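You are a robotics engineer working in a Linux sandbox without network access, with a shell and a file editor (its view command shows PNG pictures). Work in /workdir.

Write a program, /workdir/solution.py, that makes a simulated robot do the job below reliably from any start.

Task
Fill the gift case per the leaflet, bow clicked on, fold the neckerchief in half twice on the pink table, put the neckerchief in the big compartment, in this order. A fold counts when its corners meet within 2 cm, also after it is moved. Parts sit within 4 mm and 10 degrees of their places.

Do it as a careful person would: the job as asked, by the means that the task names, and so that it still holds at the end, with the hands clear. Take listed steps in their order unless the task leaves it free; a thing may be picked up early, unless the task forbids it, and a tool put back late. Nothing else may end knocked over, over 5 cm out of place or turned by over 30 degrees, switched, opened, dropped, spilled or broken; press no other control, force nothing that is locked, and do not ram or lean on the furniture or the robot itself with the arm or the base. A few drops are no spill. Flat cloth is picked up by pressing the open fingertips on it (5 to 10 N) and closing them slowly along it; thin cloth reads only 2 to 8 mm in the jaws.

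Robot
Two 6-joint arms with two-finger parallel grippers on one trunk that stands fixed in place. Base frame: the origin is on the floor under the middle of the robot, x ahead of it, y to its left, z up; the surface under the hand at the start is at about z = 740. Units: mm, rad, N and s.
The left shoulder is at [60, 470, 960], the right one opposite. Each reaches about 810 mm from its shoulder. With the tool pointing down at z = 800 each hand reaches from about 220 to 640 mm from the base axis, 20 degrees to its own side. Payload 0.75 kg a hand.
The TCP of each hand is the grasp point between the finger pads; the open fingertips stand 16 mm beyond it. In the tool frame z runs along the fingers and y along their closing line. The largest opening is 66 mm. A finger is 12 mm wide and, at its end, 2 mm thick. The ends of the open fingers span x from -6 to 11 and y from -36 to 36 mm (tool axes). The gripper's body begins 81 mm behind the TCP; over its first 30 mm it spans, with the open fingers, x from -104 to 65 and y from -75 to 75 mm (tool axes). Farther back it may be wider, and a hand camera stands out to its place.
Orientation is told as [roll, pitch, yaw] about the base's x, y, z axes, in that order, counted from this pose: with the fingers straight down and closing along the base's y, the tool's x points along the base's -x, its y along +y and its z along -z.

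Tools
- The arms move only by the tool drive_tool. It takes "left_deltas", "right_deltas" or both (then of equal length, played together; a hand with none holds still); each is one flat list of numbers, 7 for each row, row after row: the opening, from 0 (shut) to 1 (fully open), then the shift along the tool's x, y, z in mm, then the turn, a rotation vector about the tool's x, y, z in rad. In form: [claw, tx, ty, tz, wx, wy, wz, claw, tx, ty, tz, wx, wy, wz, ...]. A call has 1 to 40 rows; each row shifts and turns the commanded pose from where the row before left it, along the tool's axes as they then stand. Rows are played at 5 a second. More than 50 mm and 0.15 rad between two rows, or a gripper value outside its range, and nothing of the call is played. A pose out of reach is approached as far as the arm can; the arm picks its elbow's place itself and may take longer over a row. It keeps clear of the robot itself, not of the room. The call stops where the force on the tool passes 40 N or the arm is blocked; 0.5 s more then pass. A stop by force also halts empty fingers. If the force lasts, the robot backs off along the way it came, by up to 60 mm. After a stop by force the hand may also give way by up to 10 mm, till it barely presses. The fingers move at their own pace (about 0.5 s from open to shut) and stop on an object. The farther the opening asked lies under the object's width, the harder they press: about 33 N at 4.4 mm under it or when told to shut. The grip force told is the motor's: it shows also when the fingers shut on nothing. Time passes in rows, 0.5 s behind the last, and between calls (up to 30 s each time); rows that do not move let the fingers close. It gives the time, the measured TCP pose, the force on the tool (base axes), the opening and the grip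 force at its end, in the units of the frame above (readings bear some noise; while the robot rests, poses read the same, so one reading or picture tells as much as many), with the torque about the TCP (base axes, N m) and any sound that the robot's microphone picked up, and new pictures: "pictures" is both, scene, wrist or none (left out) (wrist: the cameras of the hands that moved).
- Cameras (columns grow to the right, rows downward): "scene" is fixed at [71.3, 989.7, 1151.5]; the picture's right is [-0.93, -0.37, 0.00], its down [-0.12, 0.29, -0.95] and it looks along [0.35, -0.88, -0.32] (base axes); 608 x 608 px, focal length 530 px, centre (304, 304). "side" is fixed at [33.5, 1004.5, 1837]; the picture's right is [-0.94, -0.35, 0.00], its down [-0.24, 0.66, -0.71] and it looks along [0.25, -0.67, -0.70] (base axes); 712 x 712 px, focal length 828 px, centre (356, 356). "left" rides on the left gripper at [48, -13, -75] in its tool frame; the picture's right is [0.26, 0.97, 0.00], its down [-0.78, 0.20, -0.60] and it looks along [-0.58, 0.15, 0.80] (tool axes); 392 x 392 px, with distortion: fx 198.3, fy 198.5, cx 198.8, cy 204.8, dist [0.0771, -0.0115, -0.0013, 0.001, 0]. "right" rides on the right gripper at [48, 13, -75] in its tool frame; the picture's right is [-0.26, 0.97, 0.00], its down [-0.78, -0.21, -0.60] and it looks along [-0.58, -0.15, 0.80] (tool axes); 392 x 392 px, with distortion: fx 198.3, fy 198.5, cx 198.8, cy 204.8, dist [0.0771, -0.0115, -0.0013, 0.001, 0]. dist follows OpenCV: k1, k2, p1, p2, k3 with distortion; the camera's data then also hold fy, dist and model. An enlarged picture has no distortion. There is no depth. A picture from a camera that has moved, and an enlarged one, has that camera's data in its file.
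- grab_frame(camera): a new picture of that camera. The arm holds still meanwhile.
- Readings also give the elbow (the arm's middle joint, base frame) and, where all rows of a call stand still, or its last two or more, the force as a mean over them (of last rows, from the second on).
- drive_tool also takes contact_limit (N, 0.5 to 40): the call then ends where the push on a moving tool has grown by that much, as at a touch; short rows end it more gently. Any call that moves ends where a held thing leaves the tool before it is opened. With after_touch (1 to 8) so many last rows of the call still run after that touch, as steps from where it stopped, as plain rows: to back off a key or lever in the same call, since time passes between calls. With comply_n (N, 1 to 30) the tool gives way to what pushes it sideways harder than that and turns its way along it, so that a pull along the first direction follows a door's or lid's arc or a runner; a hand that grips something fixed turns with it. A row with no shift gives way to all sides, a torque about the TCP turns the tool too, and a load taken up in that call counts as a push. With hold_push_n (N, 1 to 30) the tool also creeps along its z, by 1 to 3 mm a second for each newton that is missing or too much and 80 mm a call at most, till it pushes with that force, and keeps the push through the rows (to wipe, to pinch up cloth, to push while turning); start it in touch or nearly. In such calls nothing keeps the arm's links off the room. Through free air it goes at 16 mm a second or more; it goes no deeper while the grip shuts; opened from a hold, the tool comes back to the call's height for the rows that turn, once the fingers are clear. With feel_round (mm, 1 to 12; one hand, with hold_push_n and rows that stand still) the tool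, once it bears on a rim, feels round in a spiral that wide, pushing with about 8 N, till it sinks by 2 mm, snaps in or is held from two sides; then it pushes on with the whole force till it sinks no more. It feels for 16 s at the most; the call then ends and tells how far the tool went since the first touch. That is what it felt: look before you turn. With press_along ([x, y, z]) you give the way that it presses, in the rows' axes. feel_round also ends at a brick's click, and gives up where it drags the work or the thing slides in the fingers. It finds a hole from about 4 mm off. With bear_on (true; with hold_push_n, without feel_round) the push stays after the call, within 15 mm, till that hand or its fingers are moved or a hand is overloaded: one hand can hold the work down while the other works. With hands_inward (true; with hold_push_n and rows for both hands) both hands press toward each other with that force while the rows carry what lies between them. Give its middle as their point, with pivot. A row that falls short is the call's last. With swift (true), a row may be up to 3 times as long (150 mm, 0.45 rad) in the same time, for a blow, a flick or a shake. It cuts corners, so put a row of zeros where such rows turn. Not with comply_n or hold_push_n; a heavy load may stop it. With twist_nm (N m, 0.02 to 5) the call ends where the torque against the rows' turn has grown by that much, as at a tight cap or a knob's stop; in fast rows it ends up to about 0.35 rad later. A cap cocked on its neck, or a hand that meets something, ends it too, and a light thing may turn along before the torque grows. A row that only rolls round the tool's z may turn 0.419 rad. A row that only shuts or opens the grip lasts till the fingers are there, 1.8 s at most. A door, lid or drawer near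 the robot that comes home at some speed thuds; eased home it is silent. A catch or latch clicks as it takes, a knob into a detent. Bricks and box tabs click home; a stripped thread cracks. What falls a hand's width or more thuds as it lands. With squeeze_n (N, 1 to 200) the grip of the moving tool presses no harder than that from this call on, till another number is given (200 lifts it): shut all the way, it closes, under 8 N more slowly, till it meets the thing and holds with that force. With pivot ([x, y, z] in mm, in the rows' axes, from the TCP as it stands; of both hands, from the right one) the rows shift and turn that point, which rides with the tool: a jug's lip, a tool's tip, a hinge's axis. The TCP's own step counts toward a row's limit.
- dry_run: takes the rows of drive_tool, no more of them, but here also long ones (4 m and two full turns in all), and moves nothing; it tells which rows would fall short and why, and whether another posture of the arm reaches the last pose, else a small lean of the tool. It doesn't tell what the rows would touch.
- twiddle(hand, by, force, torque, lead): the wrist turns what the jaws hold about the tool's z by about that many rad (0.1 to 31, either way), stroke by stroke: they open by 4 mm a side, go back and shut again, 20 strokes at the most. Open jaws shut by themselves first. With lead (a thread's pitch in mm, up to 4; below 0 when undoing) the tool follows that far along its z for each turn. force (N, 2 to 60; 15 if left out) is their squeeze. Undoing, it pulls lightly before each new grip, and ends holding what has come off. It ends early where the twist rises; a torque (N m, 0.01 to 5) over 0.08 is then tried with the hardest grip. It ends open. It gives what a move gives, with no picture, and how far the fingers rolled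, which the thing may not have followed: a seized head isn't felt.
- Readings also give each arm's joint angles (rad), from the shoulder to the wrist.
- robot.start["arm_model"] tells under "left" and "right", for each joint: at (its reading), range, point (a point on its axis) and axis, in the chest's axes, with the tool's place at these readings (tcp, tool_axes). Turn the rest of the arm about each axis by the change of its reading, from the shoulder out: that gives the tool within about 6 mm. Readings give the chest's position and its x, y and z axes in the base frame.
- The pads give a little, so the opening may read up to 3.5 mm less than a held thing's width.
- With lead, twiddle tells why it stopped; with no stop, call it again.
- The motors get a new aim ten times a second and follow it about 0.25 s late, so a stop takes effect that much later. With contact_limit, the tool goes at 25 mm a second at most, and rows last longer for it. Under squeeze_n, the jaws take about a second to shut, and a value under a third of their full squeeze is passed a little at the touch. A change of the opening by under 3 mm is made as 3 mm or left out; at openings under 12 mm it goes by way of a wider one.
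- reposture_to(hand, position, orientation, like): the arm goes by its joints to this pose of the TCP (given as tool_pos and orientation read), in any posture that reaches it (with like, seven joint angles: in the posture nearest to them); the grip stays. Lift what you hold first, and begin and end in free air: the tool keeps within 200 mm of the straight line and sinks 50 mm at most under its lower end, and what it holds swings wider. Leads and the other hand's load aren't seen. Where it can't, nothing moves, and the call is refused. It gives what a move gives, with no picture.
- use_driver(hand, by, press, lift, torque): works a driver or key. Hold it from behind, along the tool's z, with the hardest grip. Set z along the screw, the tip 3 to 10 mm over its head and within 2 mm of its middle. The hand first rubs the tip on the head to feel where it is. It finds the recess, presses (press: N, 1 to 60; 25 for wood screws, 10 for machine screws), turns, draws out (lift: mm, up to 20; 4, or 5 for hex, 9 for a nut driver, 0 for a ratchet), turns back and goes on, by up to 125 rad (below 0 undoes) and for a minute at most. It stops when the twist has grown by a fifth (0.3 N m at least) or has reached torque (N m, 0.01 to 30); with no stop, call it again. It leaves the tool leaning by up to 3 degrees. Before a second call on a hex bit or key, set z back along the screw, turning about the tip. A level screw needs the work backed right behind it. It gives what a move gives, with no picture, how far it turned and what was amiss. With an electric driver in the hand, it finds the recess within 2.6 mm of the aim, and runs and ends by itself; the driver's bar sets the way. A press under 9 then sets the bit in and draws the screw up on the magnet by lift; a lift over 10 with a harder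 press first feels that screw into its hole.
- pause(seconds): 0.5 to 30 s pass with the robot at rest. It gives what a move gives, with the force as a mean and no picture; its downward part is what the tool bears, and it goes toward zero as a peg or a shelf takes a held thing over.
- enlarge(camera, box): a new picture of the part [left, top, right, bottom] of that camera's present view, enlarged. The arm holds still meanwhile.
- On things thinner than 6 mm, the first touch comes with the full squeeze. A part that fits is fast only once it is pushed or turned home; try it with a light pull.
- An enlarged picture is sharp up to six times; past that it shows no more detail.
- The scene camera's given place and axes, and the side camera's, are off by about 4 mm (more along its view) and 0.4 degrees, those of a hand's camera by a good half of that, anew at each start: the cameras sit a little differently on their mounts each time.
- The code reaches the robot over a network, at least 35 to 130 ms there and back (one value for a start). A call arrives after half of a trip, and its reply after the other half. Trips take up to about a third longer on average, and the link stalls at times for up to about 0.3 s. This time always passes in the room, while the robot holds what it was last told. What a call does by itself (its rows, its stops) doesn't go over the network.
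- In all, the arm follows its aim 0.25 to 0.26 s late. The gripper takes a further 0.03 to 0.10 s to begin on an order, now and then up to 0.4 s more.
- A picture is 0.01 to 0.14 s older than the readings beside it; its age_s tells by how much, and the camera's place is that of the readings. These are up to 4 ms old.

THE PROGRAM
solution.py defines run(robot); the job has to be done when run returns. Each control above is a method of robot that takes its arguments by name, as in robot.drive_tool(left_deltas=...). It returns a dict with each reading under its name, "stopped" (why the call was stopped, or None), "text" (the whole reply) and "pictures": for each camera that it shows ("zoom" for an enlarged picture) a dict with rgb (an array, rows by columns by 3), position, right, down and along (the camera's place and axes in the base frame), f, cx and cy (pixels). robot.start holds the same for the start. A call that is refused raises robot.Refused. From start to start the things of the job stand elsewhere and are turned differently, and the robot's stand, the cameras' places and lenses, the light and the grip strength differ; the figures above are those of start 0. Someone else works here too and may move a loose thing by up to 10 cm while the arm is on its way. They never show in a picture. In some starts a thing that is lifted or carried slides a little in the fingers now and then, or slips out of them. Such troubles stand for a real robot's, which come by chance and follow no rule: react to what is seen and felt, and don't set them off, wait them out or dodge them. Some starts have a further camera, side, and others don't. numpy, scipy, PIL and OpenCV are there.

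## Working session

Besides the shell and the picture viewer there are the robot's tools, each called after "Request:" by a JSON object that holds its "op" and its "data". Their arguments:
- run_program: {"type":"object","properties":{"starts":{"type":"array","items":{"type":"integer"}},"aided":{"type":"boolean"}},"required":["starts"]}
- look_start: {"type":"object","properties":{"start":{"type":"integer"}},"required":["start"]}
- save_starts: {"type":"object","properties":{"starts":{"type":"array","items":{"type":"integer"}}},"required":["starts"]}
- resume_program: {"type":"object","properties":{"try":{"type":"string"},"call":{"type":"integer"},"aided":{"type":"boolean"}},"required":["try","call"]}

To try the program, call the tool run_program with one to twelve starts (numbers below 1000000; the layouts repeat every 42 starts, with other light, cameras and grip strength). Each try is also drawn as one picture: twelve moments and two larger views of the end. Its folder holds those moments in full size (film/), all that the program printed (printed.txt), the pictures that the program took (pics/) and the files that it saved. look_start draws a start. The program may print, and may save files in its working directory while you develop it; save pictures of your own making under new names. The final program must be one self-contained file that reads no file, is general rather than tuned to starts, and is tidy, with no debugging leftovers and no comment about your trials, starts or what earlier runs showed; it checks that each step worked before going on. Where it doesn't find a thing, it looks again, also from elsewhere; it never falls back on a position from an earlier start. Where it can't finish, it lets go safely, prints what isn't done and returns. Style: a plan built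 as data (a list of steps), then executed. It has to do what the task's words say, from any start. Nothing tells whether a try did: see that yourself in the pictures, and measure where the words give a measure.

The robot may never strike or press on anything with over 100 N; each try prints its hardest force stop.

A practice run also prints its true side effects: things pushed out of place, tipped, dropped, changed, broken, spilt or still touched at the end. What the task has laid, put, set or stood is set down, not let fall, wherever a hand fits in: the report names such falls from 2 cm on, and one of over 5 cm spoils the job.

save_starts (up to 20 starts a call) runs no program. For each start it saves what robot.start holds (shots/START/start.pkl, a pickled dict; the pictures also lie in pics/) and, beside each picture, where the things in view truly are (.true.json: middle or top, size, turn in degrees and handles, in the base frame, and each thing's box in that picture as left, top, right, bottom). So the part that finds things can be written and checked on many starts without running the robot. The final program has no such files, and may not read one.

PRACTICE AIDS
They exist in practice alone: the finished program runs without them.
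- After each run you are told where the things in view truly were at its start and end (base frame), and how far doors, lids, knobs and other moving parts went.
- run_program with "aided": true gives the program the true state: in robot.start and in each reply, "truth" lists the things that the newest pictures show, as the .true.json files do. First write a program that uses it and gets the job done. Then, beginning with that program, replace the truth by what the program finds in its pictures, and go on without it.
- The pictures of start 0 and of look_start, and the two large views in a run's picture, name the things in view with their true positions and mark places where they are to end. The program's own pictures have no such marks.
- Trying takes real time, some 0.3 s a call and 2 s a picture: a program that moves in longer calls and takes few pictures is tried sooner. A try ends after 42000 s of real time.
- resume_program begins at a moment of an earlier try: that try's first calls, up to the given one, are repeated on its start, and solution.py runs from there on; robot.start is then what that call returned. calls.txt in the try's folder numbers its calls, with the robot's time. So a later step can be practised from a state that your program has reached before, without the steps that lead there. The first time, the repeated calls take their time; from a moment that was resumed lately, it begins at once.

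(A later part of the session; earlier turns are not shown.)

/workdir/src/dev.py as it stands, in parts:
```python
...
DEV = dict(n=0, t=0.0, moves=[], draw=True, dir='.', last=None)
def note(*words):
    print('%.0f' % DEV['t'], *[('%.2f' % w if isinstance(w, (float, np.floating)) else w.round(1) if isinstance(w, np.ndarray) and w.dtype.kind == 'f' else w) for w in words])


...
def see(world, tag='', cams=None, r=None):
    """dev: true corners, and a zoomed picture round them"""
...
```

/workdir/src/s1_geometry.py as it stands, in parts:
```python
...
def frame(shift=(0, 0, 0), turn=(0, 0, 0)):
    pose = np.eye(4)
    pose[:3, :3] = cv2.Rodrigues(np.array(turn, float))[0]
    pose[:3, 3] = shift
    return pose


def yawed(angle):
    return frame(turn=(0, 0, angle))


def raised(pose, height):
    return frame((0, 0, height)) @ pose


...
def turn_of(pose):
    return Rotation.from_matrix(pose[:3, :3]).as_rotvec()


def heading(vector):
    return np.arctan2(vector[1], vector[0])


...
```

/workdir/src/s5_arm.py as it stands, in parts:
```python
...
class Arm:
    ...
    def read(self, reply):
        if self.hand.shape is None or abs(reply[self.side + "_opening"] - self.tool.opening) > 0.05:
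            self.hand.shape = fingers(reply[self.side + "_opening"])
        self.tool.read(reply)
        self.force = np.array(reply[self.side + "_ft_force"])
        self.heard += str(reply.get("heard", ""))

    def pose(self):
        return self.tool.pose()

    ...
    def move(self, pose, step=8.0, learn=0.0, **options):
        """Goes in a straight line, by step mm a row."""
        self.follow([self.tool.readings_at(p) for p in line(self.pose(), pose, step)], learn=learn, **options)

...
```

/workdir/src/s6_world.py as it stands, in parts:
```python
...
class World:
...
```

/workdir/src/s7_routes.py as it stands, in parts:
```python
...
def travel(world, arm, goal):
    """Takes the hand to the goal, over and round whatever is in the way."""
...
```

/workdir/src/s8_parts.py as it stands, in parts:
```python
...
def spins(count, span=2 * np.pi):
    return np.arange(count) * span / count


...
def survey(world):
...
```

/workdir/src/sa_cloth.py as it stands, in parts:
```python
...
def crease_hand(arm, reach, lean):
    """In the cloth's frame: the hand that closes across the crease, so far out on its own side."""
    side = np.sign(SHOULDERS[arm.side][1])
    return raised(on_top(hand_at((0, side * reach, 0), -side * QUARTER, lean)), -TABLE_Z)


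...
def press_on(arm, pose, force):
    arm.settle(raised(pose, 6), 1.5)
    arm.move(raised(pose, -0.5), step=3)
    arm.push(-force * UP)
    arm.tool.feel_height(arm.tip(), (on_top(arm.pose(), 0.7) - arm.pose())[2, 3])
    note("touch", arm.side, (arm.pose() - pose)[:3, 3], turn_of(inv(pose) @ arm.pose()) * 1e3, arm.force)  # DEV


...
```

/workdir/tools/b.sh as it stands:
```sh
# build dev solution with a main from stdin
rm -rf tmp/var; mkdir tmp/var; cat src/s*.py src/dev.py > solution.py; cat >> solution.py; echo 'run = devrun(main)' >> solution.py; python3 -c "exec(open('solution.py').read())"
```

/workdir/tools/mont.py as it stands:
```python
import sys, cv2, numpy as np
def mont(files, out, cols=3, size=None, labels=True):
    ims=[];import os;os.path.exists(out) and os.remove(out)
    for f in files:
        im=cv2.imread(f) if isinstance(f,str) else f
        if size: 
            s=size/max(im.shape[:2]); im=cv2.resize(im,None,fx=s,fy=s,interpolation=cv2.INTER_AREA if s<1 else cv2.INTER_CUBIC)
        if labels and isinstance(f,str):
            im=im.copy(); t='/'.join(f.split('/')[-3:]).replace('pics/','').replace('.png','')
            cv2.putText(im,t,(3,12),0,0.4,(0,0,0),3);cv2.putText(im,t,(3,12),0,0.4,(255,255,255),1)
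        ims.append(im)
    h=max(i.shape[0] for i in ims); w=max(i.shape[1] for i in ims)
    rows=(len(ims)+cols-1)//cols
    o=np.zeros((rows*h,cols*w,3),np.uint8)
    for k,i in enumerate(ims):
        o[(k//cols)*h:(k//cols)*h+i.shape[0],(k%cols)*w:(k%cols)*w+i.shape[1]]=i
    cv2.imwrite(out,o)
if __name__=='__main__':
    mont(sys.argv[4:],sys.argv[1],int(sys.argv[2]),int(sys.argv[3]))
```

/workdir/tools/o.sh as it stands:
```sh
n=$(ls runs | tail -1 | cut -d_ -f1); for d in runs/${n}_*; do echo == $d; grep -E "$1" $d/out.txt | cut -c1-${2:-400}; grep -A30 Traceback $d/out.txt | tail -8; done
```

Request:
{"op": "run_program", "data": {"starts": [0,1,3,6,7,15], "aided": true}}

```text
start 0: the program ran to its end; ended at 246 s after 114 calls; force stops 0; side effects: none; picture: runs/027_start0/film.png
truly, at the start (base frame, mm): long divider middle [478.0, 289.0, 759.0], turned 167.0 degrees; short divider middle [285.0, 333.0, 765.0], turned -90.0 degrees; short divider middle [285.0, 297.0, 765.0], turned -90.0 degrees; short divider middle [285.0, 261.0, 765.0], turned -90.0 degrees; greeting card middle [285.0, 369.0, 767.0], turned 0.0 degrees; soap box middle [436.0, 408.0, 779.0], turned 125.0 degrees; rose water bottle middle [622.0, 142.0, 785.0], turned 11.0 degrees; amber oil bottle middle [340.0, 460.0, 785.0], turned 117.0 degrees; incense box middle [641.0, 432.0, 779.0], turned -112.0 degrees; red bow middle [688.0, 268.0, 752.0], turned 171.0 degrees; neckerchief middle [443.0, -317.0, 740.0], its own corners [[266.0, -155.0, 740.0], [281.0, -494.0, 740.0], [620.0, -479.0, 740.0], [605.0, -140.0, 740.0]], 100% lying open; pink table top [580.0, -70.0, 740.0], turned -90.0 degrees; big compartment top [447.0, 45.0, 746.0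], turned -90.0 degrees; gift case middle [415.0, 45.0, 765.0], turned -90.0 degrees
truly, at the end (base frame, mm): long divider middle [478.0, 289.0, 759.0], turned 167.0 degrees; short divider middle [285.0, 333.0, 765.0], turned -90.0 degrees; short divider middle [285.0, 297.0, 765.0], turned -90.0 degrees; short divider middle [285.0, 261.0, 765.0], turned -90.0 degrees; greeting card middle [285.0, 369.0, 767.0], turned 0.0 degrees; soap box middle [436.0, 408.0, 779.0], turned 125.0 degrees; rose water bottle middle [622.0, 142.0, 785.0], turned 11.0 degrees; amber oil bottle middle [340.0, 460.0, 785.0], turned 117.0 degrees; incense box middle [641.0, 432.0, 779.0], turned -112.0 degrees; red bow middle [688.0, 268.0, 752.0], turned 171.0 degrees; neckerchief middle [342.0, -228.0, 751.0], its own corners [[252.0, -304.0, 787.0], [431.0, -259.0, 785.0], [268.0, -361.0, 742.0], [384.0, -119.0, 741.0]], 30% lying open; pink table top [580.0, -70.0, 740.0], turned -90.0 degrees; big compartment top [446.0, 46.0, 746.0], turned -90.0 degrees; gift case middle [415.0, 46.0, 765.0], turned -90.0 degrees; gift case leaflet middle [770.0, -20.0, 873.0], turned -90.0 degrees

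start 1: the program ran to its end; ended at 221 s after 116 calls; force stops 0; side effects: none; picture: runs/027_start1/film.png
truly, at the start (base frame, mm): long divider middle [415.0, 202.0, 765.0], turned 0.0 degrees; short divider middle [285.0, 333.0, 765.0], turned -90.0 degrees; short divider middle [285.0, 297.0, 765.0], turned -90.0 degrees; short divider middle [285.0, 261.0, 765.0], turned -90.0 degrees; greeting card middle [285.0, 369.0, 767.0], turned 0.0 degrees; soap box middle [642.0, 387.0, 779.0], turned -51.0 degrees; rose water bottle middle [327.0, 462.0, 785.0], turned -22.0 degrees; amber oil bottle middle [364.0, 338.0, 785.0], turned 147.0 degrees; incense box middle [543.0, 365.0, 779.0], turned -153.0 degrees; red bow middle [650.0, 154.0, 752.0], turned 178.0 degrees; neckerchief middle [415.0, -256.0, 740.0], its own corners [[257.0, -75.0, 740.0], [234.0, -414.0, 740.0], [573.0, -437.0, 740.0], [596.0, -98.0, 740.0]], 100% lying open; pink table top [580.0, -70.0, 740.0], turned -90.0 degrees; big compartment top [447.0, 45.0, 746.0], turned -90.0 degrees; gift case middle [415.0, 45.0, 765.0], turned -90.0 degrees
truly, at the end (base frame, mm): long divider middle [415.0, 202.0, 765.0], turned 0.0 degrees; short divider middle [285.0, 333.0, 765.0], turned -90.0 degrees; short divider middle [285.0, 297.0, 765.0], turned -90.0 degrees; short divider middle [285.0, 261.0, 765.0], turned -90.0 degrees; greeting card middle [285.0, 369.0, 767.0], turned 0.0 degrees; soap box middle [642.0, 387.0, 779.0], turned -51.0 degrees; rose water bottle middle [327.0, 462.0, 785.0], turned -22.0 degrees; amber oil bottle middle [364.0, 338.0, 785.0], turned 147.0 degrees; incense box middle [543.0, 365.0, 779.0], turned -153.0 degrees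; red bow middle [650.0, 154.0, 752.0], turned 178.0 degrees; neckerchief middle [348.0, -236.0, 753.0], its own corners [[274.0, -183.0, 755.0], [279.0, -176.0, 740.0], [368.0, -294.0, 741.0], [383.0, -313.0, 740.0]], 23% lying open; pink table top [580.0, -70.0, 740.0], turned -90.0 degrees; big compartment top [446.0, 47.0, 746.0], turned -90.0 degrees; gift case middle [414.0, 48.0, 765.0], turned -90.0 degrees; gift case leaflet middle [800.0, -11.0, 873.0], turned -89.0 degrees

start 3: the program ran to its end; ended at 245 s after 129 calls; force stops 0; side effects: none; picture: runs/027_start3/film.png
truly, at the start (base frame, mm): long divider middle [468.0, 384.0, 759.0], turned -105.0 degrees; short divider middle [285.0, 333.0, 765.0], turned -90.0 degrees; short divider middle [285.0, 297.0, 765.0], turned -90.0 degrees; short divider middle [285.0, 261.0, 765.0], turned -90.0 degrees; greeting card middle [285.0, 369.0, 767.0], turned 0.0 degrees; soap box middle [658.0, 245.0, 779.0], turned 167.0 degrees; rose water bottle middle [659.0, 353.0, 785.0], turned -116.0 degrees; amber oil bottle middle [554.0, 239.0, 785.0], turned -101.0 degrees; incense box middle [275.0, 497.0, 779.0], turned 113.0 degrees; red bow middle [359.0, 325.0, 752.0], turned -66.0 degrees; neckerchief middle [482.0, -276.0, 740.0], its own corners [[321.0, -97.0, 740.0], [303.0, -437.0, 740.0], [643.0, -455.0, 740.0], [661.0, -115.0, 740.0]], 100% lying open; pink table top [580.0, -70.0, 740.0], turned -90.0 degrees; big compartment top [447.0, 45.0, 746.0], turned -90.0 degrees; gift case middle [415.0, 45.0, 765.0], turned -90.0 degrees
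truly, at the end (base frame, mm): long divider middle [468.0, 384.0, 759.0], turned -105.0 degrees; short divider middle [285.0, 333.0, 765.0], turned -90.0 degrees; short divider middle [285.0, 297.0, 765.0], turned -90.0 degrees; short divider middle [285.0, 261.0, 765.0], turned -90.0 degrees; greeting card middle [285.0, 369.0, 767.0], turned 0.0 degrees; soap box middle [658.0, 245.0, 779.0], turned 167.0 degrees; rose water bottle middle [659.0, 353.0, 785.0], turned -116.0 degrees; amber oil bottle middle [554.0, 239.0, 785.0], turned -101.0 degrees; incense box middle [275.0, 497.0, 779.0], turned 113.0 degrees; red bow middle [359.0, 325.0, 752.0], turned -66.0 degrees; neckerchief middle [345.0, -219.0, 751.0], its own corners [[279.0, -299.0, 759.0], [353.0, -301.0, 747.0], [390.0, -346.0, 743.0], [224.0, -238.0, 740.0]], 24% lying open; pink table top [580.0, -70.0, 740.0], turned -90.0 degrees; big compartment top [446.0, 47.0, 746.0], turned -90.0 degrees; gift case middle [414.0, 47.0, 765.0], turned -90.0 degrees; gift case leaflet middle [781.0, -74.0, 873.0], turned -79.0 degrees

start 6: the program ran to its end; ended at 238 s after 118 calls; force stops 0; side effects: none; picture: runs/027_start6/film.png
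truly, at the start (base frame, mm): long divider middle [415.0, 202.0, 765.0], turned 0.0 degrees; short divider middle [285.0, 333.0, 765.0], turned -90.0 degrees; short divider middle [285.0, 297.0, 765.0], turned -90.0 degrees; short divider middle [285.0, 261.0, 765.0], turned -90.0 degrees; greeting card middle [285.0, 369.0, 767.0], turned 0.0 degrees; soap box middle [480.0, 416.0, 779.0], turned 10.0 degrees; rose water bottle middle [722.0, 339.0, 785.0], turned 175.0 degrees; amber oil bottle middle [609.0, 175.0, 785.0], turned -69.0 degrees; incense box middle [618.0, 265.0, 779.0], turned 105.0 degrees; red bow middle [475.0, 271.0, 752.0], turned -138.0 degrees; neckerchief middle [437.0, -290.0, 740.0], its own corners [[325.0, -77.0, 740.0], [224.0, -402.0, 740.0], [549.0, -503.0, 740.0], [650.0, -178.0, 740.0]], 100% lying open; pink table top [580.0, -70.0, 740.0], turned -90.0 degrees; big compartment top [447.0, 45.0, 746.0], turned -90.0 degrees; gift case middle [415.0, 45.0, 765.0], turned -90.0 degrees
truly, at the end (base frame, mm): long divider middle [415.0, 202.0, 765.0], turned 0.0 degrees; short divider middle [285.0, 333.0, 765.0], turned -90.0 degrees; short divider middle [285.0, 297.0, 765.0], turned -90.0 degrees; short divider middle [285.0, 261.0, 765.0], turned -90.0 degrees; greeting card middle [285.0, 369.0, 767.0], turned 0.0 degrees; soap box middle [480.0, 416.0, 779.0], turned 10.0 degrees; rose water bottle middle [722.0, 339.0, 785.0], turned 175.0 degrees; amber oil bottle middle [609.0, 175.0, 785.0], turned -69.0 degrees; incense box middle [618.0, 265.0, 779.0], turned 105.0 degrees; red bow middle [475.0, 271.0, 752.0], turned -138.0 degrees; neckerchief middle [352.0, -184.0, 749.0], its own corners [[400.0, -60.0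, 756.0], [260.0, -107.0, 740.0], [271.0, -303.0, 740.0], [333.0, -207.0, 740.0]], 30% lying open; pink table top [580.0, -70.0, 740.0], turned -90.0 degrees; big compartment top [447.0, 47.0, 746.0], turned -90.0 degrees; gift case middle [415.0, 47.0, 765.0], turned -90.0 degrees; gift case leaflet middle [770.0, -54.0, 873.0], turned -88.0 degrees

start 7: the program ran to its end; ended at 248 s after 118 calls; force stops 0; side effects: none; picture: runs/027_start7/film.png
truly, at the start (base frame, mm): long divider middle [415.0, 202.0, 765.0], turned 0.0 degrees; short divider middle [285.0, 333.0, 765.0], turned -90.0 degrees; short divider middle [285.0, 297.0, 765.0], turned -90.0 degrees; short divider middle [285.0, 261.0, 765.0], turned -90.0 degrees; greeting card middle [285.0, 369.0, 767.0], turned 0.0 degrees; soap box middle [471.0, 279.0, 779.0], turned 174.0 degrees; rose water bottle middle [379.0, 380.0, 785.0], turned -135.0 degrees; amber oil bottle middle [669.0, 220.0, 785.0], turned -114.0 degrees; incense box middle [470.0, 474.0, 779.0], turned -65.0 degrees; red bow middle [510.0, 358.0, 752.0], turned -21.0 degrees; neckerchief middle [431.0, -298.0, 740.0], its own corners [[276.0, -114.0, 740.0], [247.0, -453.0, 740.0], [586.0, -482.0, 740.0], [615.0, -143.0, 740.0]], 100% lying open; pink table top [580.0, -70.0, 740.0], turned -90.0 degrees; big compartment top [447.0, 45.0, 746.0], turned -90.0 degrees; gift case middle [415.0, 45.0, 765.0], turned -90.0 degrees
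truly, at the end (base frame, mm): long divider middle [415.0, 202.0, 765.0], turned 0.0 degrees; short divider middle [285.0, 333.0, 765.0], turned -90.0 degrees; short divider middle [285.0, 297.0, 765.0], turned -90.0 degrees; short divider middle [285.0, 261.0, 765.0], turned -90.0 degrees; greeting card middle [285.0, 369.0, 767.0], turned 0.0 degrees; soap box middle [471.0, 279.0, 779.0], turned 174.0 degrees; rose water bottle middle [379.0, 380.0, 785.0], turned -135.0 degrees; amber oil bottle middle [669.0, 220.0, 785.0], turned -114.0 degrees; incense box middle [470.0, 474.0, 779.0], turned -65.0 degrees; red bow middle [510.0, 358.0, 752.0], turned -21.0 degrees; neckerchief middle [365.0, -158.0, 753.0], its own corners [[427.0, -88.0, 750.0], [370.0, -79.0, 762.0], [411.0, -300.0, 740.0], [391.0, -110.0, 740.0]], 25% lying open; pink table top [580.0, -70.0, 740.0], turned -90.0 degrees; big compartment top [446.0, 49.0, 746.0], turned -90.0 degrees; gift case middle [414.0, 49.0, 765.0], turned -90.0 degrees; gift case leaflet middle [771.0, -46.0, 873.0], turned -81.0 degrees

start 15: the program ran to its end; ended at 229 s after 112 calls; force stops 0; side effects: none; picture: runs/027_start15/film.png
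truly, at the start (base frame, mm): long divider middle [415.0, 202.0, 765.0], turned 0.0 degrees; short divider middle [285.0, 333.0, 765.0], turned -90.0 degrees; short divider middle [285.0, 297.0, 765.0], turned -90.0 degrees; short divider middle [285.0, 261.0, 765.0], turned -90.0 degrees; greeting card middle [285.0, 369.0, 767.0], turned 0.0 degrees; soap box middle [363.0, 285.0, 779.0], turned -167.0 degrees; rose water bottle middle [553.0, 192.0, 785.0], turned -76.0 degrees; amber oil bottle middle [384.0, 429.0, 785.0], turned -11.0 degrees; incense box middle [482.0, 398.0, 779.0], turned 25.0 degrees; red bow middle [695.0, 371.0, 752.0], turned -23.0 degrees; neckerchief middle [421.0, -315.0, 740.0], its own corners [[247.0, -149.0, 740.0], [255.0, -489.0, 740.0], [595.0, -481.0, 740.0], [587.0, -141.0, 740.0]], 100% lying open; pink table top [580.0, -70.0, 740.0], turned -90.0 degrees; big compartment top [447.0, 45.0, 746.0], turned -90.0 degrees; gift case middle [415.0, 45.0, 765.0], turned -90.0 degrees
truly, at the end (base frame, mm): long divider middle [415.0, 202.0, 765.0], turned 0.0 degrees; short divider middle [285.0, 333.0, 765.0], turned -90.0 degrees; short divider middle [285.0, 297.0, 765.0], turned -90.0 degrees; short divider middle [285.0, 261.0, 765.0], turned -90.0 degrees; greeting card middle [285.0, 369.0, 767.0], turned 0.0 degrees; soap box middle [363.0, 285.0, 779.0], turned -167.0 degrees; rose water bottle middle [553.0, 192.0, 785.0], turned -76.0 degrees; amber oil bottle middle [384.0, 429.0, 785.0], turned -11.0 degrees; incense box middle [482.0, 398.0, 779.0], turned 25.0 degrees; red bow middle [695.0, 371.0, 752.0], turned -23.0 degrees; neckerchief middle [374.0, -185.0, 747.0], its own corners [[293.0, -60.0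, 760.0], [323.0, -280.0, 741.0], [276.0, -337.0, 740.0], [329.0, -60.0, 763.0]], 32% lying open; pink table top [580.0, -70.0, 740.0], turned -90.0 degrees; big compartment top [446.0, 47.0, 746.0], turned -90.0 degrees; gift case middle [415.0, 47.0, 765.0], turned -90.0 degrees; gift case leaflet middle [812.0, -68.0, 873.0], turned -87.0 degrees
```

```bash
cd /workdir && sh tools/o.sh 'VARIANT|SEE|STOP|GAPS|track|real' 135
```

```text
== runs/027_start0
0 VARIANT 4
50 SEE  [[266, -155, 0], [281, -494, 0], [620, -479, 0], [605, -140, 0]] 1.00 0.00 [66.0, 66.0] {}
99 track True [2.8 0.6] -0.10
99 SEE 1slid [[223, -76, 0], [223, -416, 0], [563, -416, 0], [563, -76, 0]] 1.00 0.00 [66.0, 66.0] {}
114 SEE 1pinch [[260, -74, 0], [258, -413, 0], [528, -427, 0], [553, -88, 0]] 0.87 0.00 [0.0, 0.0] {}
147 SEE 1hang [[257, -75, 0], [256, -413, 0], [529, -427, 0], [554, -88, 0]] 0.87 1.00 [0.0, 0.0] {}
153 SEE 1laid [[257, -75, 0], [256, -413, 0], [529, -427, 0], [554, -88, 0]] 0.87 1.00 [0.0, 0.0] {}
159 SEE 1free [[257, -75, 0], [256, -413, 0], [529, -427, 0], [554, -88, 0]] 0.87 1.00 [20.0, 20.0] {}
159 GAPS [338, 444, 297, 273, 440, 339]
159 track True [-51.5   4.2] 90.06
195 track False [0. 0.] 0.00
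195 SEE 2slid [[235, -117, 0], [344, -305, 0], [588, -301, 0], [524, -62, 0]] 0.57 34.00 [66.0, 66.0] {}
210 SEE 2pinch [[234, -127, 0], [342, -262, 6], [541, -341, 4], [522, -62, 0]] 0.55 27.00 [0.0, 1.8] {}
226 SEE 2hang [[210, -298, 0], [215, -265, 181], [234, -352, 11], [386, -143, 0]] 0.21 181.00 [0.0, 1.8] {}
232 SEE 2laid [[254, -304, 48], [363, -266, 32], [269, -360, 1], [384, -119, 2]] 0.29 48.00 [0.0, 1.8] {}
238 SEE 2free [[252, -304, 47], [431, -259, 45], [268, -361, 2], [384, -119, 1]] 0.30 48.00 [20.0, 19.5] {}
238 GAPS [184, 74, 231, 197, 154, 268]
238 track False [-35.   0.] 90.00
real 430.5874910354614 cpu 33.603714914
== runs/027_start1
0 VARIANT 3
51 SEE  [[257, -75, 0], [234, -414, 0], [573, -437, 0], [596, -98, 0]] 1.00 0.00 [66.0, 66.0] {}
96 track True [ 1.6 -2.4] -1.20
96 SEE 1slid [[225, -75, 0], [219, -415, 0], [558, -421, 0], [564, -81, 0]] 1.00 0.00 [66.0, 66.0] {}
112 SEE 1pinch [[257, -78, 0], [256, -418, 0], [527, -420, 0], [532, -80, 0]] 0.84 1.00 [0.0, 0.0] {}
129 SEE 1hang [[253, -75, 0], [248, -415, 0], [533, -419, 0], [538, -78, 0]] 0.87 2.00 [0.0, 0.0] {}
135 SEE 1laid [[253, -75, 0], [248, -415, 0], [533, -419, 0], [538, -78, 0]] 0.87 2.00 [0.0, 0.0] {}
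140 SEE 1free [[253, -75, 0], [248, -415, 0], [533, -419, 0], [538, -78, 0]] 0.87 2.00 [20.0, 20.0] {}
140 GAPS [340, 443, 285, 285, 444, 341]
140 track True [-57.    1.4] 89.01
176 track False [0. 0.] 0.00
176 SEE 2slid [[434, -62, 0], [214, -143, 0], [324, -410, 0], [627, -256, 0]] 0.78 1.00 [65.5, 65.8] {}
190 SEE 2pinch [[436, -60, 0], [222, -164, 0], [362, -406, 14], [612, -264, 0]] 0.70 33.00 [0.0, 1.8] {}
204 SEE 2hang [[251, -183, 0], [225, -166, 0], [315, -276, 33], [322, -317, 0]] 0.16 171.00 [0.0, 1.8] {}
209 SEE 2laid [[275, -182, 17], [279, -176, 1], [368, -294, 1], [383, -313, 0]] 0.22 39.00 [0.0, 1.8] {}
215 SEE 2free [[274, -183, 15], [279, -176, 0], [368, -294, 1], [383, -313, 0]] 0.23 37.00 [20.0, 19.8] {}
215 GAPS [17, 146, 170, 147, 172, 24]
215 track False [-35.   0.] 90.00
real 382.76800990104675 cpu 32.308183201
== runs/027_start15
0 VARIANT 0
52 SEE  [[247, -149, 0], [255, -489, 0], [595, -481, 0], [587, -141, 0]] 1.00 0.00 [65.9, 65.9] {}
98 track True [ 3.3 -4.4] -0.94
98 SEE 1slid [[220, -78, 0], [214, -418, 0], [554, -423, 0], [560, -83, 0]] 1.00 0.00 [65.9, 65.9] {}
112 SEE 1pinch [[253, -83, 0], [253, -421, 0], [514, -424, 0], [526, -85, 0]] 0.81 1.00 [0.0, 0.0] {}
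135 SEE 1hang [[245, -82, 0], [251, -420, 0], [520, -421, 0], [528, -81, 0]] 0.84 3.00 [0.0, 0.0] {}
141 SEE 1laid [[245, -82, 0], [251, -420, 0], [520, -421, 0], [528, -81, 0]] 0.84 3.00 [0.0, 0.0] {}
147 SEE 1free [[245, -82, 0], [251, -420, 0], [520, -421, 0], [528, -81, 0]] 0.84 3.00 [19.8, 19.8] {}
147 GAPS [338, 436, 283, 269, 437, 340]
147 track True [-53.9   0.9] 91.22
181 track False [0. 0.] 0.00
181 SEE 2slid [[236, -87, 9], [279, -308, 0], [532, -352, 0], [516, -62, 0]] 0.63 27.00 [65.9, 65.6] {}
197 SEE 2pinch [[263, -62, 15], [298, -274, 1], [503, -354, 0], [484, -61, 0]] 0.50 29.00 [1.9, 1.9] {}
209 SEE 2hang [[233, -54, 54], [229, -276, 80], [241, -315, 10], [264, -42, 67]] 0.12 178.00 [1.9, 1.6] {}
215 SEE 2laid [[296, -60, 27], [321, -276, 1], [275, -336, 0], [329, -60, 23]] 0.31 33.00 [1.9, 1.6] {}
221 SEE 2free [[293, -60, 20], [323, -280, 1], [276, -337, 0], [329, -60, 23]] 0.32 37.00 [19.5, 19.8] {}
221 GAPS [222, 278, 36, 73, 221, 282]
221 track False [-35.   0.] 90.00
real 420.8802559375763 cpu 31.840163345
== runs/027_start3
0 VARIANT 5
53 SEE  [[321, -97, 0], [303, -437, 0], [643, -455, 0], [661, -115, 0]] 1.00 0.00 [66.0, 66.0] {}
103 track True [3.2 0.7] 0.02
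103 SEE 1slid [[223, -77, 0], [224, -417, 0], [564, -415, 0], [563, -75, 0]] 1.00 0.00 [66.0, 66.0] {}
119 SEE 1part [[231, -79, 0], [238, -419, 0], [557, -414, 0], [552, -74, 0]] 0.97 16.00 [49.4, 49.7] {}
119 SEE 1part [[239, -80, 0], [248, -420, 0], [548, -415, 0], [544, -75, 0]] 0.93 16.00 [32.5, 32.5] {}
119 SEE 1part [[246, -82, 0], [257, -421, 0], [540, -414, 0], [534, -74, 0]] 0.87 17.00 [16.1, 16.6] {}
119 SEE 1part [[255, -81, 0], [266, -421, 0], [525, -418, 0], [528, -78, 0]] 0.81 15.00 [1.6, 1.8] {}
119 SEE 1pinch [[255, -81, 0], [266, -421, 0], [525, -418, 0], [528, -78, 0]] 0.81 15.00 [1.6, 1.8] {}
141 SEE 1hang [[241, -82, 24], [243, -420, 35], [247, -416, 26], [258, -77, 23]] 0.09 172.00 [1.6, 1.8] {}
147 SEE 1laid [[273, -81, 1], [284, -421, 0], [282, -417, 0], [279, -77, 0]] 0.42 24.00 [1.6, 1.8] {}
153 SEE 1free [[274, -82, 1], [284, -421, 0], [282, -418, 0], [279, -78, 0]] 0.45 14.00 [20.3, 20.3] {}
153 GAPS [339, 336, 6, 3, 343, 340]
153 track True [-31.   -1.8] 91.12
188 track False [0. 0.] 0.00
188 SEE 2slid [[210, -206, 1], [499, -323, 1], [496, -326, 0], [207, -194, 0]] 0.43 30.00 [66.0, 65.8] {}
205 SEE 2part [[209, -208, 1], [479, -331, 0], [476, -333, 0], [211, -202, 0]] 0.41 17.00 [49.4, 49.4] {}
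205 SEE 2part [[211, -215, 1], [463, -335, 1], [459, -337, 0], [216, -212, 0]] 0.41 16.00 [32.8, 33.0] {}
205 SEE 2part [[217, -225, 1], [443, -339, 1], [436, -342, 0], [223, -220, 0]] 0.39 19.00 [16.4, 16.4] {}
205 SEE 2part [[227, -240, 2], [424, -340, 7], [417, -344, 0], [232, -233, 0]] 0.37 23.00 [0.0, 1.8] {}
205 SEE 2pinch [[227, -240, 2], [424, -340, 7], [417, -344, 0], [232, -233, 0]] 0.37 23.00 [0.0, 1.8] {}
226 SEE 2hang [[271, -294, 6], [218, -316, 100], [323, -338, 0], [223, -242, 0]] 0.21 174.00 [0.0, 1.8] {}
231 SEE 2laid [[287, -302, 21], [352, -300, 7], [389, -345, 3], [226, -239, 0]] 0.24 56.00 [0.0, 1.8] {}
237 SEE 2free [[279, -299, 19], [353, -301, 7], [390, -346, 3], [224, -238, 0]] 0.24 54.00 [20.0, 20.5] {}
237 GAPS [74, 121, 84, 58, 143, 198]
237 track False [-35.   0.] 90.00
real 560.1926536560059 cpu 34.004995048
== runs/027_start6
0 VARIANT 1
54 SEE  [[325, -77, 0], [224, -402, 0], [549, -503, 0], [650, -178, 0]] 1.00 0.00 [66.1, 66.1] {}
100 track True [-0.5 -3.1] -4.60
100 SEE 1slid [[224, -65, 0], [195, -404, 0], [533, -433, 0], [562, -94, 0]] 1.00 0.00 [66.1, 66.1] {}
116 SEE 1one [[222, -91, 0], [234, -427, 0], [495, -452, 0], [561, -119, 0]] 0.91 0.00 [65.8, 0.0] {}
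116 SEE 1pinch [[222, -91, 0], [234, -427, 0], [495, -452, 0], [561, -119, 0]] 0.91 0.00 [0.0, 0.0] {}
134 SEE 1hang [[223, -87, 0], [226, -423, 0], [498, -452, 0], [562, -118, 0]] 0.93 1.00 [0.0, 0.0] {}
140 SEE 1laid [[223, -87, 0], [226, -423, 0], [498, -452, 0], [562, -118, 0]] 0.93 1.00 [0.0, 0.0] {}
146 SEE 1free [[223, -87, 0], [226, -423, 0], [498, -452, 0], [562, -118, 0]] 0.93 1.00 [20.3, 20.3] {}
146 GAPS [336, 457, 340, 273, 453, 340]
146 track False [-35.   0.] 85.40
182 track False [0. 0.] 0.00
182 SEE 2slid [[379, -61, 0], [185, -120, 5], [265, -388, 0], [586, -280, 10]] 0.79 10.00 [66.1, 66.1] {}
199 SEE 2one [[405, -61, 0], [208, -135, 0], [310, -391, 0], [552, -191, 0]] 0.61 24.00 [65.8, 1.7] {}
199 SEE 2pinch [[383, -60, 1], [231, -113, 0], [300, -384, 0], [554, -201, 0]] 0.59 38.00 [1.7, 1.7] {}
218 SEE 2hang [[243, -52, 149], [223, -110, 12], [235, -303, 16], [289, -221, 0]] 0.14 175.00 [1.7, 1.7] {}
224 SEE 2laid [[398, -60, 17], [260, -107, 0], [273, -301, 0], [333, -207, 0]] 0.28 52.00 [1.7, 1.7] {}
230 SEE 2free [[400, -60, 16], [260, -107, 0], [271, -303, 0], [333, -207, 0]] 0.30 44.00 [20.6, 20.6] {}
230 GAPS [148, 275, 162, 196, 123, 114]
230 track False [-35.   0.] 90.00
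real 427.91245794296265 cpu 31.959269703
== runs/027_start7
0 VARIANT 2
49 SEE  [[276, -114, 0], [247, -453, 0], [586, -482, 0], [615, -143, 0]] 1.00 0.00 [65.9, 65.9] {}
94 track True [ 3.7 -1.8] -2.45
94 SEE 1slid [[232, -71, 0], [219, -411, 0], [559, -424, 0], [572, -85, 0]] 1.00 0.00 [65.9, 65.9] {}
108 SEE 1one [[248, -75, 0], [240, -413, 0], [540, -422, 0], [550, -84, 0]] 0.90 0.00 [28.8, 29.0] {}
108 SEE 1pinch [[273, -69, 0], [253, -408, 0], [537, -410, 0], [514, -71, 0]] 0.81 4.00 [1.6, 0.0] {}
136 SEE 1hang [[195, -27, 59], [263, -333, 0], [502, -202, 0], [271, 10, 89]] 0.49 166.00 [1.4, 0.0] {}
141 SEE 1laid [[349, -22, 92], [252, -314, 0], [517, -242, 0], [366, -16, 34]] 0.48 92.00 [1.4, 0.0] {}
147 SEE 1free [[350, -20, 87], [252, -314, 0], [517, -242, 0], [374, -20, 36]] 0.47 87.00 [20.3, 19.8] {}
147 GAPS [321, 291, 56, 274, 320, 266]
147 track False [-35.   0.] 87.55
183 track False [0. 0.] 0.00
183 SEE 2slid [[641, -112, 34], [317, -65, 0], [417, -319, 0], [636, -140, 0]] 0.49 34.00 [65.9, 65.9] {}
198 SEE 2one [[639, -118, 34], [315, -75, 9], [396, -318, 2], [631, -149, 0]] 0.46 34.00 [30.2, 29.3] {}
198 SEE 2pinch [[612, -91, 32], [346, -84, 0], [408, -313, 5], [608, -130, 0]] 0.39 32.00 [1.6, 1.8] {}
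229 SEE 2hang [[395, -79, 10], [228, -86, 131], [248, -313, 138], [369, -108, 2]] 0.23 180.00 [1.6, 1.8] {}
235 SEE 2laid [[427, -89, 13], [372, -79, 23], [408, -291, 15], [392, -110, 0]] 0.23 44.00 [1.6, 1.8] {}
240 SEE 2free [[427, -88, 10], [370, -79, 22], [411, -300, 0], [391, -110, 0]] 0.25 43.00 [20.2, 19.5] {}
240 GAPS [58, 212, 43, 225, 43, 191]
240 track False [-35.   0.] 90.00
real 519.2852356433868 cpu 31.677050382
```

```bash
cd /workdir && sh tools/o.sh 'VARIANT|touch|slid |lean' 135 | grep -v SEE | awk '/^==/{n=0} {n++; if(n<9) print}'; python3 tools/mont.py tmp/m.png 3 500 runs/027_start15/c0[347]*.jpg runs/027_start3/c0[3578]*.jpg runs/027_start3/c1[12]*.jpg
```

```text
== runs/027_start0
0 VARIANT 4
83 touch right [1.1 0.1 1.2] [ 0.5 -3.1  5.7] [-3.3 -1.3  6.4]
87 slid [3.2 0.1 1.7] [ 7.1 -7.7  5.9] [3.2 0.8 1.1]
89 lean right 15.00
93 lean left 23.00
108 touch right [-0.3  0.7  1.1] [-1.  -2.2 -1.1] [-0.6 -0.7  6.8]
114 touch left [ 1.7 -3.5  1.7] [ -3.6 -19.6  -2.5] [ 3.3 -2.7  6.5]
== runs/027_start1
0 VARIANT 3
83 touch right [2.2 0.8 1.6] [ 4.  -8.7 -3.1] [-1.9 -1.3  6.9]
84 slid [ 2.5 -0.8  2.1] [ 3.2 -6.9  1. ] [3.5 1.  0.5]
86 lean right 15.00
90 lean left 25.00
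104 touch right [-0.   0.2  1.4] [-0.2 -0.5 -2.5] [ 0.3 -1.7  9.7]
112 touch left [-0.7 -0.5  1.6] [-1.1 -7.9 -6.6] [ 1.8 -3.8  9.7]
== runs/027_start15
0 VARIANT 0
82 touch right [0.9 0.7 1.4] [ 2.4 -2.  -6.2] [-0.2 -0.6 14.1]
85 slid [ 3.4 -3.6  2. ] [-0.5 -4.3  6.2] [-1.1 -2.8  6.9]
87 lean right 15.00
91 lean left 21.00
105 touch right [-0.1 -0.1  1.4] [-1.7 -0.9 10.5] [-0.7 -0.5  7.7]
112 touch left [ 0.4 -1.1  1.6] [-0.1 -8.6 -2. ] [-1.1  1.5  6.4]
== runs/027_start3
0 VARIANT 5
86 touch right [-1.6 -0.6  1. ] [-1.8  3.5  9.2] [-2.1 -0.6  6. ]
90 slid [ 2.3 -0.1  1.7] [ 4.6 -7.1  0.5] [3.1 1.4 0.1]
92 lean right 15.00
96 lean left 23.00
111 touch right [-0.8  0.2  1. ] [-0.  -2.5  2.1] [-0.6 -0.9  8.8]
119 touch left [ 0.1 -3.   1.2] [  0.7 -12.   -4.4] [-2.8  5.6  6.5]
== runs/027_start6
0 VARIANT 1
85 touch right [2.4 0.9 1.4] [  2.  -13.1  -7.4] [ 2.1  1.5 11.4]
88 slid [ 3.1 -0.3  1.4] [ 2.6 -9.  -3.2] [ 2.7  1.4 -0.4]
90 lean right 15.00
94 lean left 23.00
109 touch right [-0.1 -0.1  1.1] [ 2.6 -4.6  3.8] [-2.1 -0.2 13.1]
116 touch left [-2.4  0.1  2.2] [ -4.2  -0.2 -13.7] [ 1.  -1.4  2.6]
== runs/027_start7
0 VARIANT 2
79 touch right [ 1.  -0.2  1.5] [-1.9  3.4 -8.7] [-1.9  0.   6. ]
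82 slid [ 4.1 -2.2  1.7] [ 2.  -8.5  7.1] [4.1 1.9 2. ]
84 lean right 15.00
88 lean left 25.00
102 touch right [ 2.1 -0.4  1.5] [ 2.8 -4.2 18.9] [-2.5  0.4 11.6]
108 touch left [ 0.1 -1.8  1.8] [ -2.7 -11.2 -13.7] [-3.   2.4  3.7]
```

View /workdir/tmp/m.png

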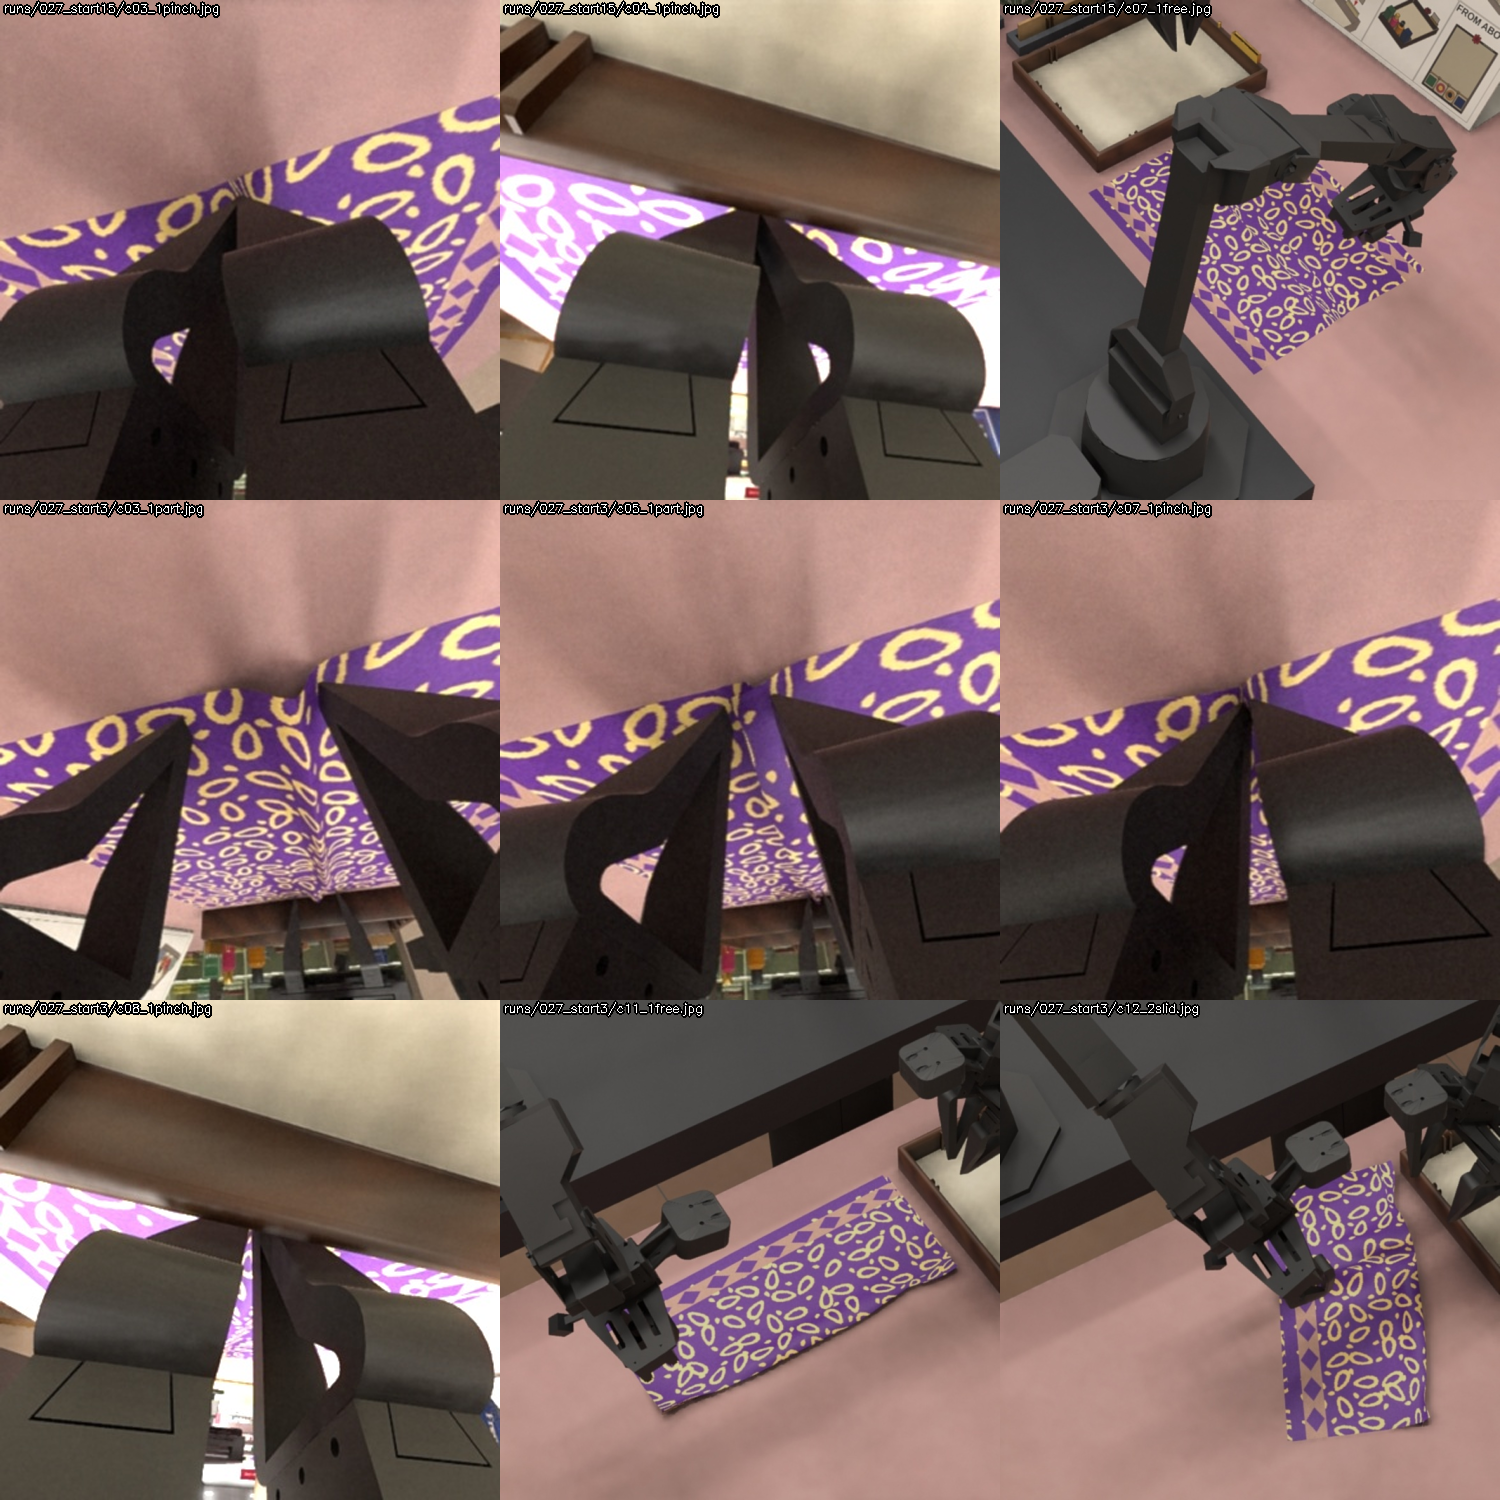

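```bash
cd /workdir && cat >> src/dev.py <<'E'


def variant():
    for k in range(99):
        try:
            os.mkdir('/workdir/tmp/var/%d' % k)
            note('VARIANT', k)
            return k
        except FileExistsError:
            pass


def grips(world, arms, gs, **k):
    r = world.robot.drive_tool(**{a.side + '_deltas': [v for g in gs for v in (g / 66, *[0] * 6)] for a in arms}, **k)
    for a in arms:
        a.read(r)
        a.grip = gs[-1]


def top(world, cam='right'):
    t = [t for t in world.robot.grab_frame(camera=cam)['truth'] if t['name'] == 'neckerchief'][0]
    DEV['corners'] = np.array(t['own_corners'], float)
    return int(t['top_z'] - 740)
E
cat > tmp/main3.py <<'E'
def main(robot):
    v = variant()
    world = World(robot); DEV['draw'] = False
    survey(world)
    R = world.arms['right']
    cloth = next(n for n in world.things if n.name == 'neckerchief')
    cloth.anchor = cloth.anchor @ yawed(min(spins(4), key=lambda a: abs(turn_of(cloth.pose() @ yawed(a))[2])))
    def true():
        c = DEV['corners']; return frame((*c.mean(0)[:2], 740), (0, 0, heading(c[2] - c[1] + c[3] - c[0])))
    see(world); M = cloth.pose() @ inv(true())
    rng = np.random.default_rng(v)
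    combos = list(itertools.product((3, 9, 18), (2, 12, 25), (0, 20)))
    R.grip = 62; travel(world, R, raised(cloth.pose() @ crease_hand(R, 160, 0), 30))
    for k in rng.permutation(len(combos))[:12]:
        f, inset, lean = combos[k]; x = rng.uniform(-60, 60)
        P = M @ true() @ frame((x, 0, 0)) @ crease_hand(R, 170 - inset - (5 if lean else 0), np.radians(lean))
        R.grip = 62; R.move(raised(P, 20), step=20); t0 = top(world); press_on(R, P, f); F = R.force[2]
        grips(world, [R], [56, 50, 44]); t1 = top(world)
        t2 = -1
        if t1 < 5:
            grips(world, [R], [38, 32]); t2 = top(world)
        grips(world, [R], [50, 58, 66])
        R.move(raised(R.pose(), 20), step=12)
        note('TEST', 'f', f, 'inset', inset, 'lean', lean, 'x', int(x), 'F', int(F), 'top', t0, t1, t2)
E
sh tools/b.sh < tmp/main3.py
```

```text
(no output)
```

Request:
{"op": "run_program", "data": {"starts": [0,15], "aided": true}}

```text
start 0: the program ran to its end; ended at 228 s after 158 calls; force stops 0; side effects: none; picture: runs/028_start0/film.png
truly, at the start (base frame, mm): long divider middle [478.0, 289.0, 759.0], turned 167.0 degrees; short divider middle [285.0, 333.0, 765.0], turned -90.0 degrees; short divider middle [285.0, 297.0, 765.0], turned -90.0 degrees; short divider middle [285.0, 261.0, 765.0], turned -90.0 degrees; greeting card middle [285.0, 369.0, 767.0], turned 0.0 degrees; soap box middle [436.0, 408.0, 779.0], turned 125.0 degrees; rose water bottle middle [622.0, 142.0, 785.0], turned 11.0 degrees; amber oil bottle middle [340.0, 460.0, 785.0], turned 117.0 degrees; incense box middle [641.0, 432.0, 779.0], turned -112.0 degrees; red bow middle [688.0, 268.0, 752.0], turned 171.0 degrees; neckerchief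 middle [443.0, -317.0, 740.0], its own corners [[266.0, -155.0, 740.0], [281.0, -494.0, 740.0], [620.0, -479.0, 740.0], [605.0, -140.0, 740.0]], 100% lying open; pink table top [580.0, -70.0, 740.0], turned -90.0 degrees; big compartment top [447.0, 45.0, 746.0], turned -90.0 degrees; gift case middle [415.0, 45.0, 765.0], turned -90.0 degrees
truly, at the end (base frame, mm): long divider middle [478.0, 289.0, 759.0], turned 167.0 degrees; short divider middle [285.0, 333.0, 765.0], turned -90.0 degrees; short divider middle [285.0, 297.0, 765.0], turned -90.0 degrees; short divider middle [285.0, 261.0, 765.0], turned -90.0 degrees; greeting card middle [285.0, 369.0, 767.0], turned 0.0 degrees; soap box middle [436.0, 408.0, 779.0], turned 125.0 degrees; rose water bottle middle [622.0, 142.0, 785.0], turned 11.0 degrees; amber oil bottle middle [340.0, 460.0, 785.0], turned 117.0 degrees; incense box middle [641.0, 432.0, 779.0], turned -112.0 degrees; red bow middle [688.0, 268.0, 752.0], turned 171.0 degrees; neckerchief middle [427.0, -346.0, 741.0], its own corners [[261.0, -180.0, 740.0], [295.0, -506.0, 740.0], [567.0, -526.0, 740.0], [600.0, -188.0, 740.0]], 92% lying open; pink table top [580.0, -70.0, 740.0], turned -90.0 degrees; big compartment top [447.0, 45.0, 746.0], turned -90.0 degrees; gift case middle [415.0, 45.0, 765.0], turned -90.0 degrees

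start 15: the program ran to its end; ended at 236 s after 163 calls; force stops 0; side effects: none; picture: runs/028_start15/film.png
truly, at the start (base frame, mm): long divider middle [415.0, 202.0, 765.0], turned 0.0 degrees; short divider middle [285.0, 333.0, 765.0], turned -90.0 degrees; short divider middle [285.0, 297.0, 765.0], turned -90.0 degrees; short divider middle [285.0, 261.0, 765.0], turned -90.0 degrees; greeting card middle [285.0, 369.0, 767.0], turned 0.0 degrees; soap box middle [363.0, 285.0, 779.0], turned -167.0 degrees; rose water bottle middle [553.0, 192.0, 785.0], turned -76.0 degrees; amber oil bottle middle [384.0, 429.0, 785.0], turned -11.0 degrees; incense box middle [482.0, 398.0, 779.0], turned 25.0 degrees; red bow middle [695.0, 371.0, 752.0], turned -23.0 degrees; neckerchief middle [421.0, -315.0, 740.0], its own corners [[247.0, -149.0, 740.0], [255.0, -489.0, 740.0], [595.0, -481.0, 740.0], [587.0, -141.0, 740.0]], 100% lying open; pink table top [580.0, -70.0, 740.0], turned -90.0 degrees; big compartment top [447.0, 45.0, 746.0], turned -90.0 degrees; gift case middle [415.0, 45.0, 765.0], turned -90.0 degrees
truly, at the end (base frame, mm): long divider middle [415.0, 202.0, 765.0], turned 0.0 degrees; short divider middle [285.0, 333.0, 765.0], turned -90.0 degrees; short divider middle [285.0, 297.0, 765.0], turned -90.0 degrees; short divider middle [285.0, 261.0, 765.0], turned -90.0 degrees; greeting card middle [285.0, 369.0, 767.0], turned 0.0 degrees; soap box middle [363.0, 285.0, 779.0], turned -167.0 degrees; rose water bottle middle [553.0, 192.0, 785.0], turned -76.0 degrees; amber oil bottle middle [384.0, 429.0, 785.0], turned -11.0 degrees; incense box middle [482.0, 398.0, 779.0], turned 25.0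 degrees; red bow middle [695.0, 371.0, 752.0], turned -23.0 degrees; neckerchief middle [421.0, -336.0, 741.0], its own corners [[249.0, -170.0, 740.0], [263.0, -509.0, 740.0], [585.0, -507.0, 740.0], [589.0, -167.0, 740.0]], 100% lying open; pink table top [580.0, -70.0, 740.0], turned -90.0 degrees; big compartment top [447.0, 45.0, 746.0], turned -90.0 degrees; gift case middle [415.0, 45.0, 765.0], turned -90.0 degrees
```

```bash
cd /workdir && sh tools/o.sh 'TEST|STOP|real' 135
```

```text
== runs/028_start0
91 TEST f 3 inset 12 lean 0 x -55 F 11 top 0 0 0
109 TEST f 9 inset 25 lean 0 x 27 F 11 top 0 0 0
121 TEST f 3 inset 12 lean 20 x -38 F 8 top 0 0 0
134 TEST f 18 inset 2 lean 0 x 43 F 19 top 0 0 0
145 TEST f 3 inset 2 lean 0 x 4 F 8 top 0 0 0
158 TEST f 3 inset 25 lean 0 x -24 F 7 top 0 16 -1
169 TEST f 9 inset 2 lean 20 x -9 F 11 top 12 12 -1
181 TEST f 3 inset 25 lean 20 x -56 F 6 top 12 15 -1
193 TEST f 18 inset 25 lean 0 x -45 F 19 top 17 18 -1
205 TEST f 18 inset 2 lean 20 x 20 F 22 top 16 16 -1
216 TEST f 18 inset 12 lean 0 x 17 F 17 top 16 17 -1
228 TEST f 9 inset 25 lean 20 x 13 F 7 top 15 16 -1
real 322.1131730079651 cpu 26.190422001
== runs/028_start15
84 TEST f 18 inset 2 lean 0 x 4 F 18 top 0 14 -1
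96 TEST f 3 inset 2 lean 20 x -20 F 7 top 8 8 -1
106 TEST f 9 inset 25 lean 20 x 34 F 12 top 8 15 -1
118 TEST f 18 inset 12 lean 20 x -23 F 21 top 9 15 -1
132 TEST f 9 inset 25 lean 0 x -5 F 10 top 12 16 -1
144 TEST f 9 inset 2 lean 20 x -43 F 12 top 11 11 -1
154 TEST f 18 inset 25 lean 0 x -11 F 20 top 11 15 -1
170 TEST f 18 inset 12 lean 0 x -35 F 0 top 11 11 -1
186 TEST f 3 inset 12 lean 20 x -28 F -2 top 11 11 -1
202 TEST f 3 inset 25 lean 0 x 30 F -1 top 11 11 -1
219 TEST f 3 inset 25 lean 20 x -26 F -2 top 11 11 -1
236 TEST f 9 inset 12 lean 0 x -1 F -2 top 11 11 -1
real 268.7255744934082 cpu 24.370906539
```

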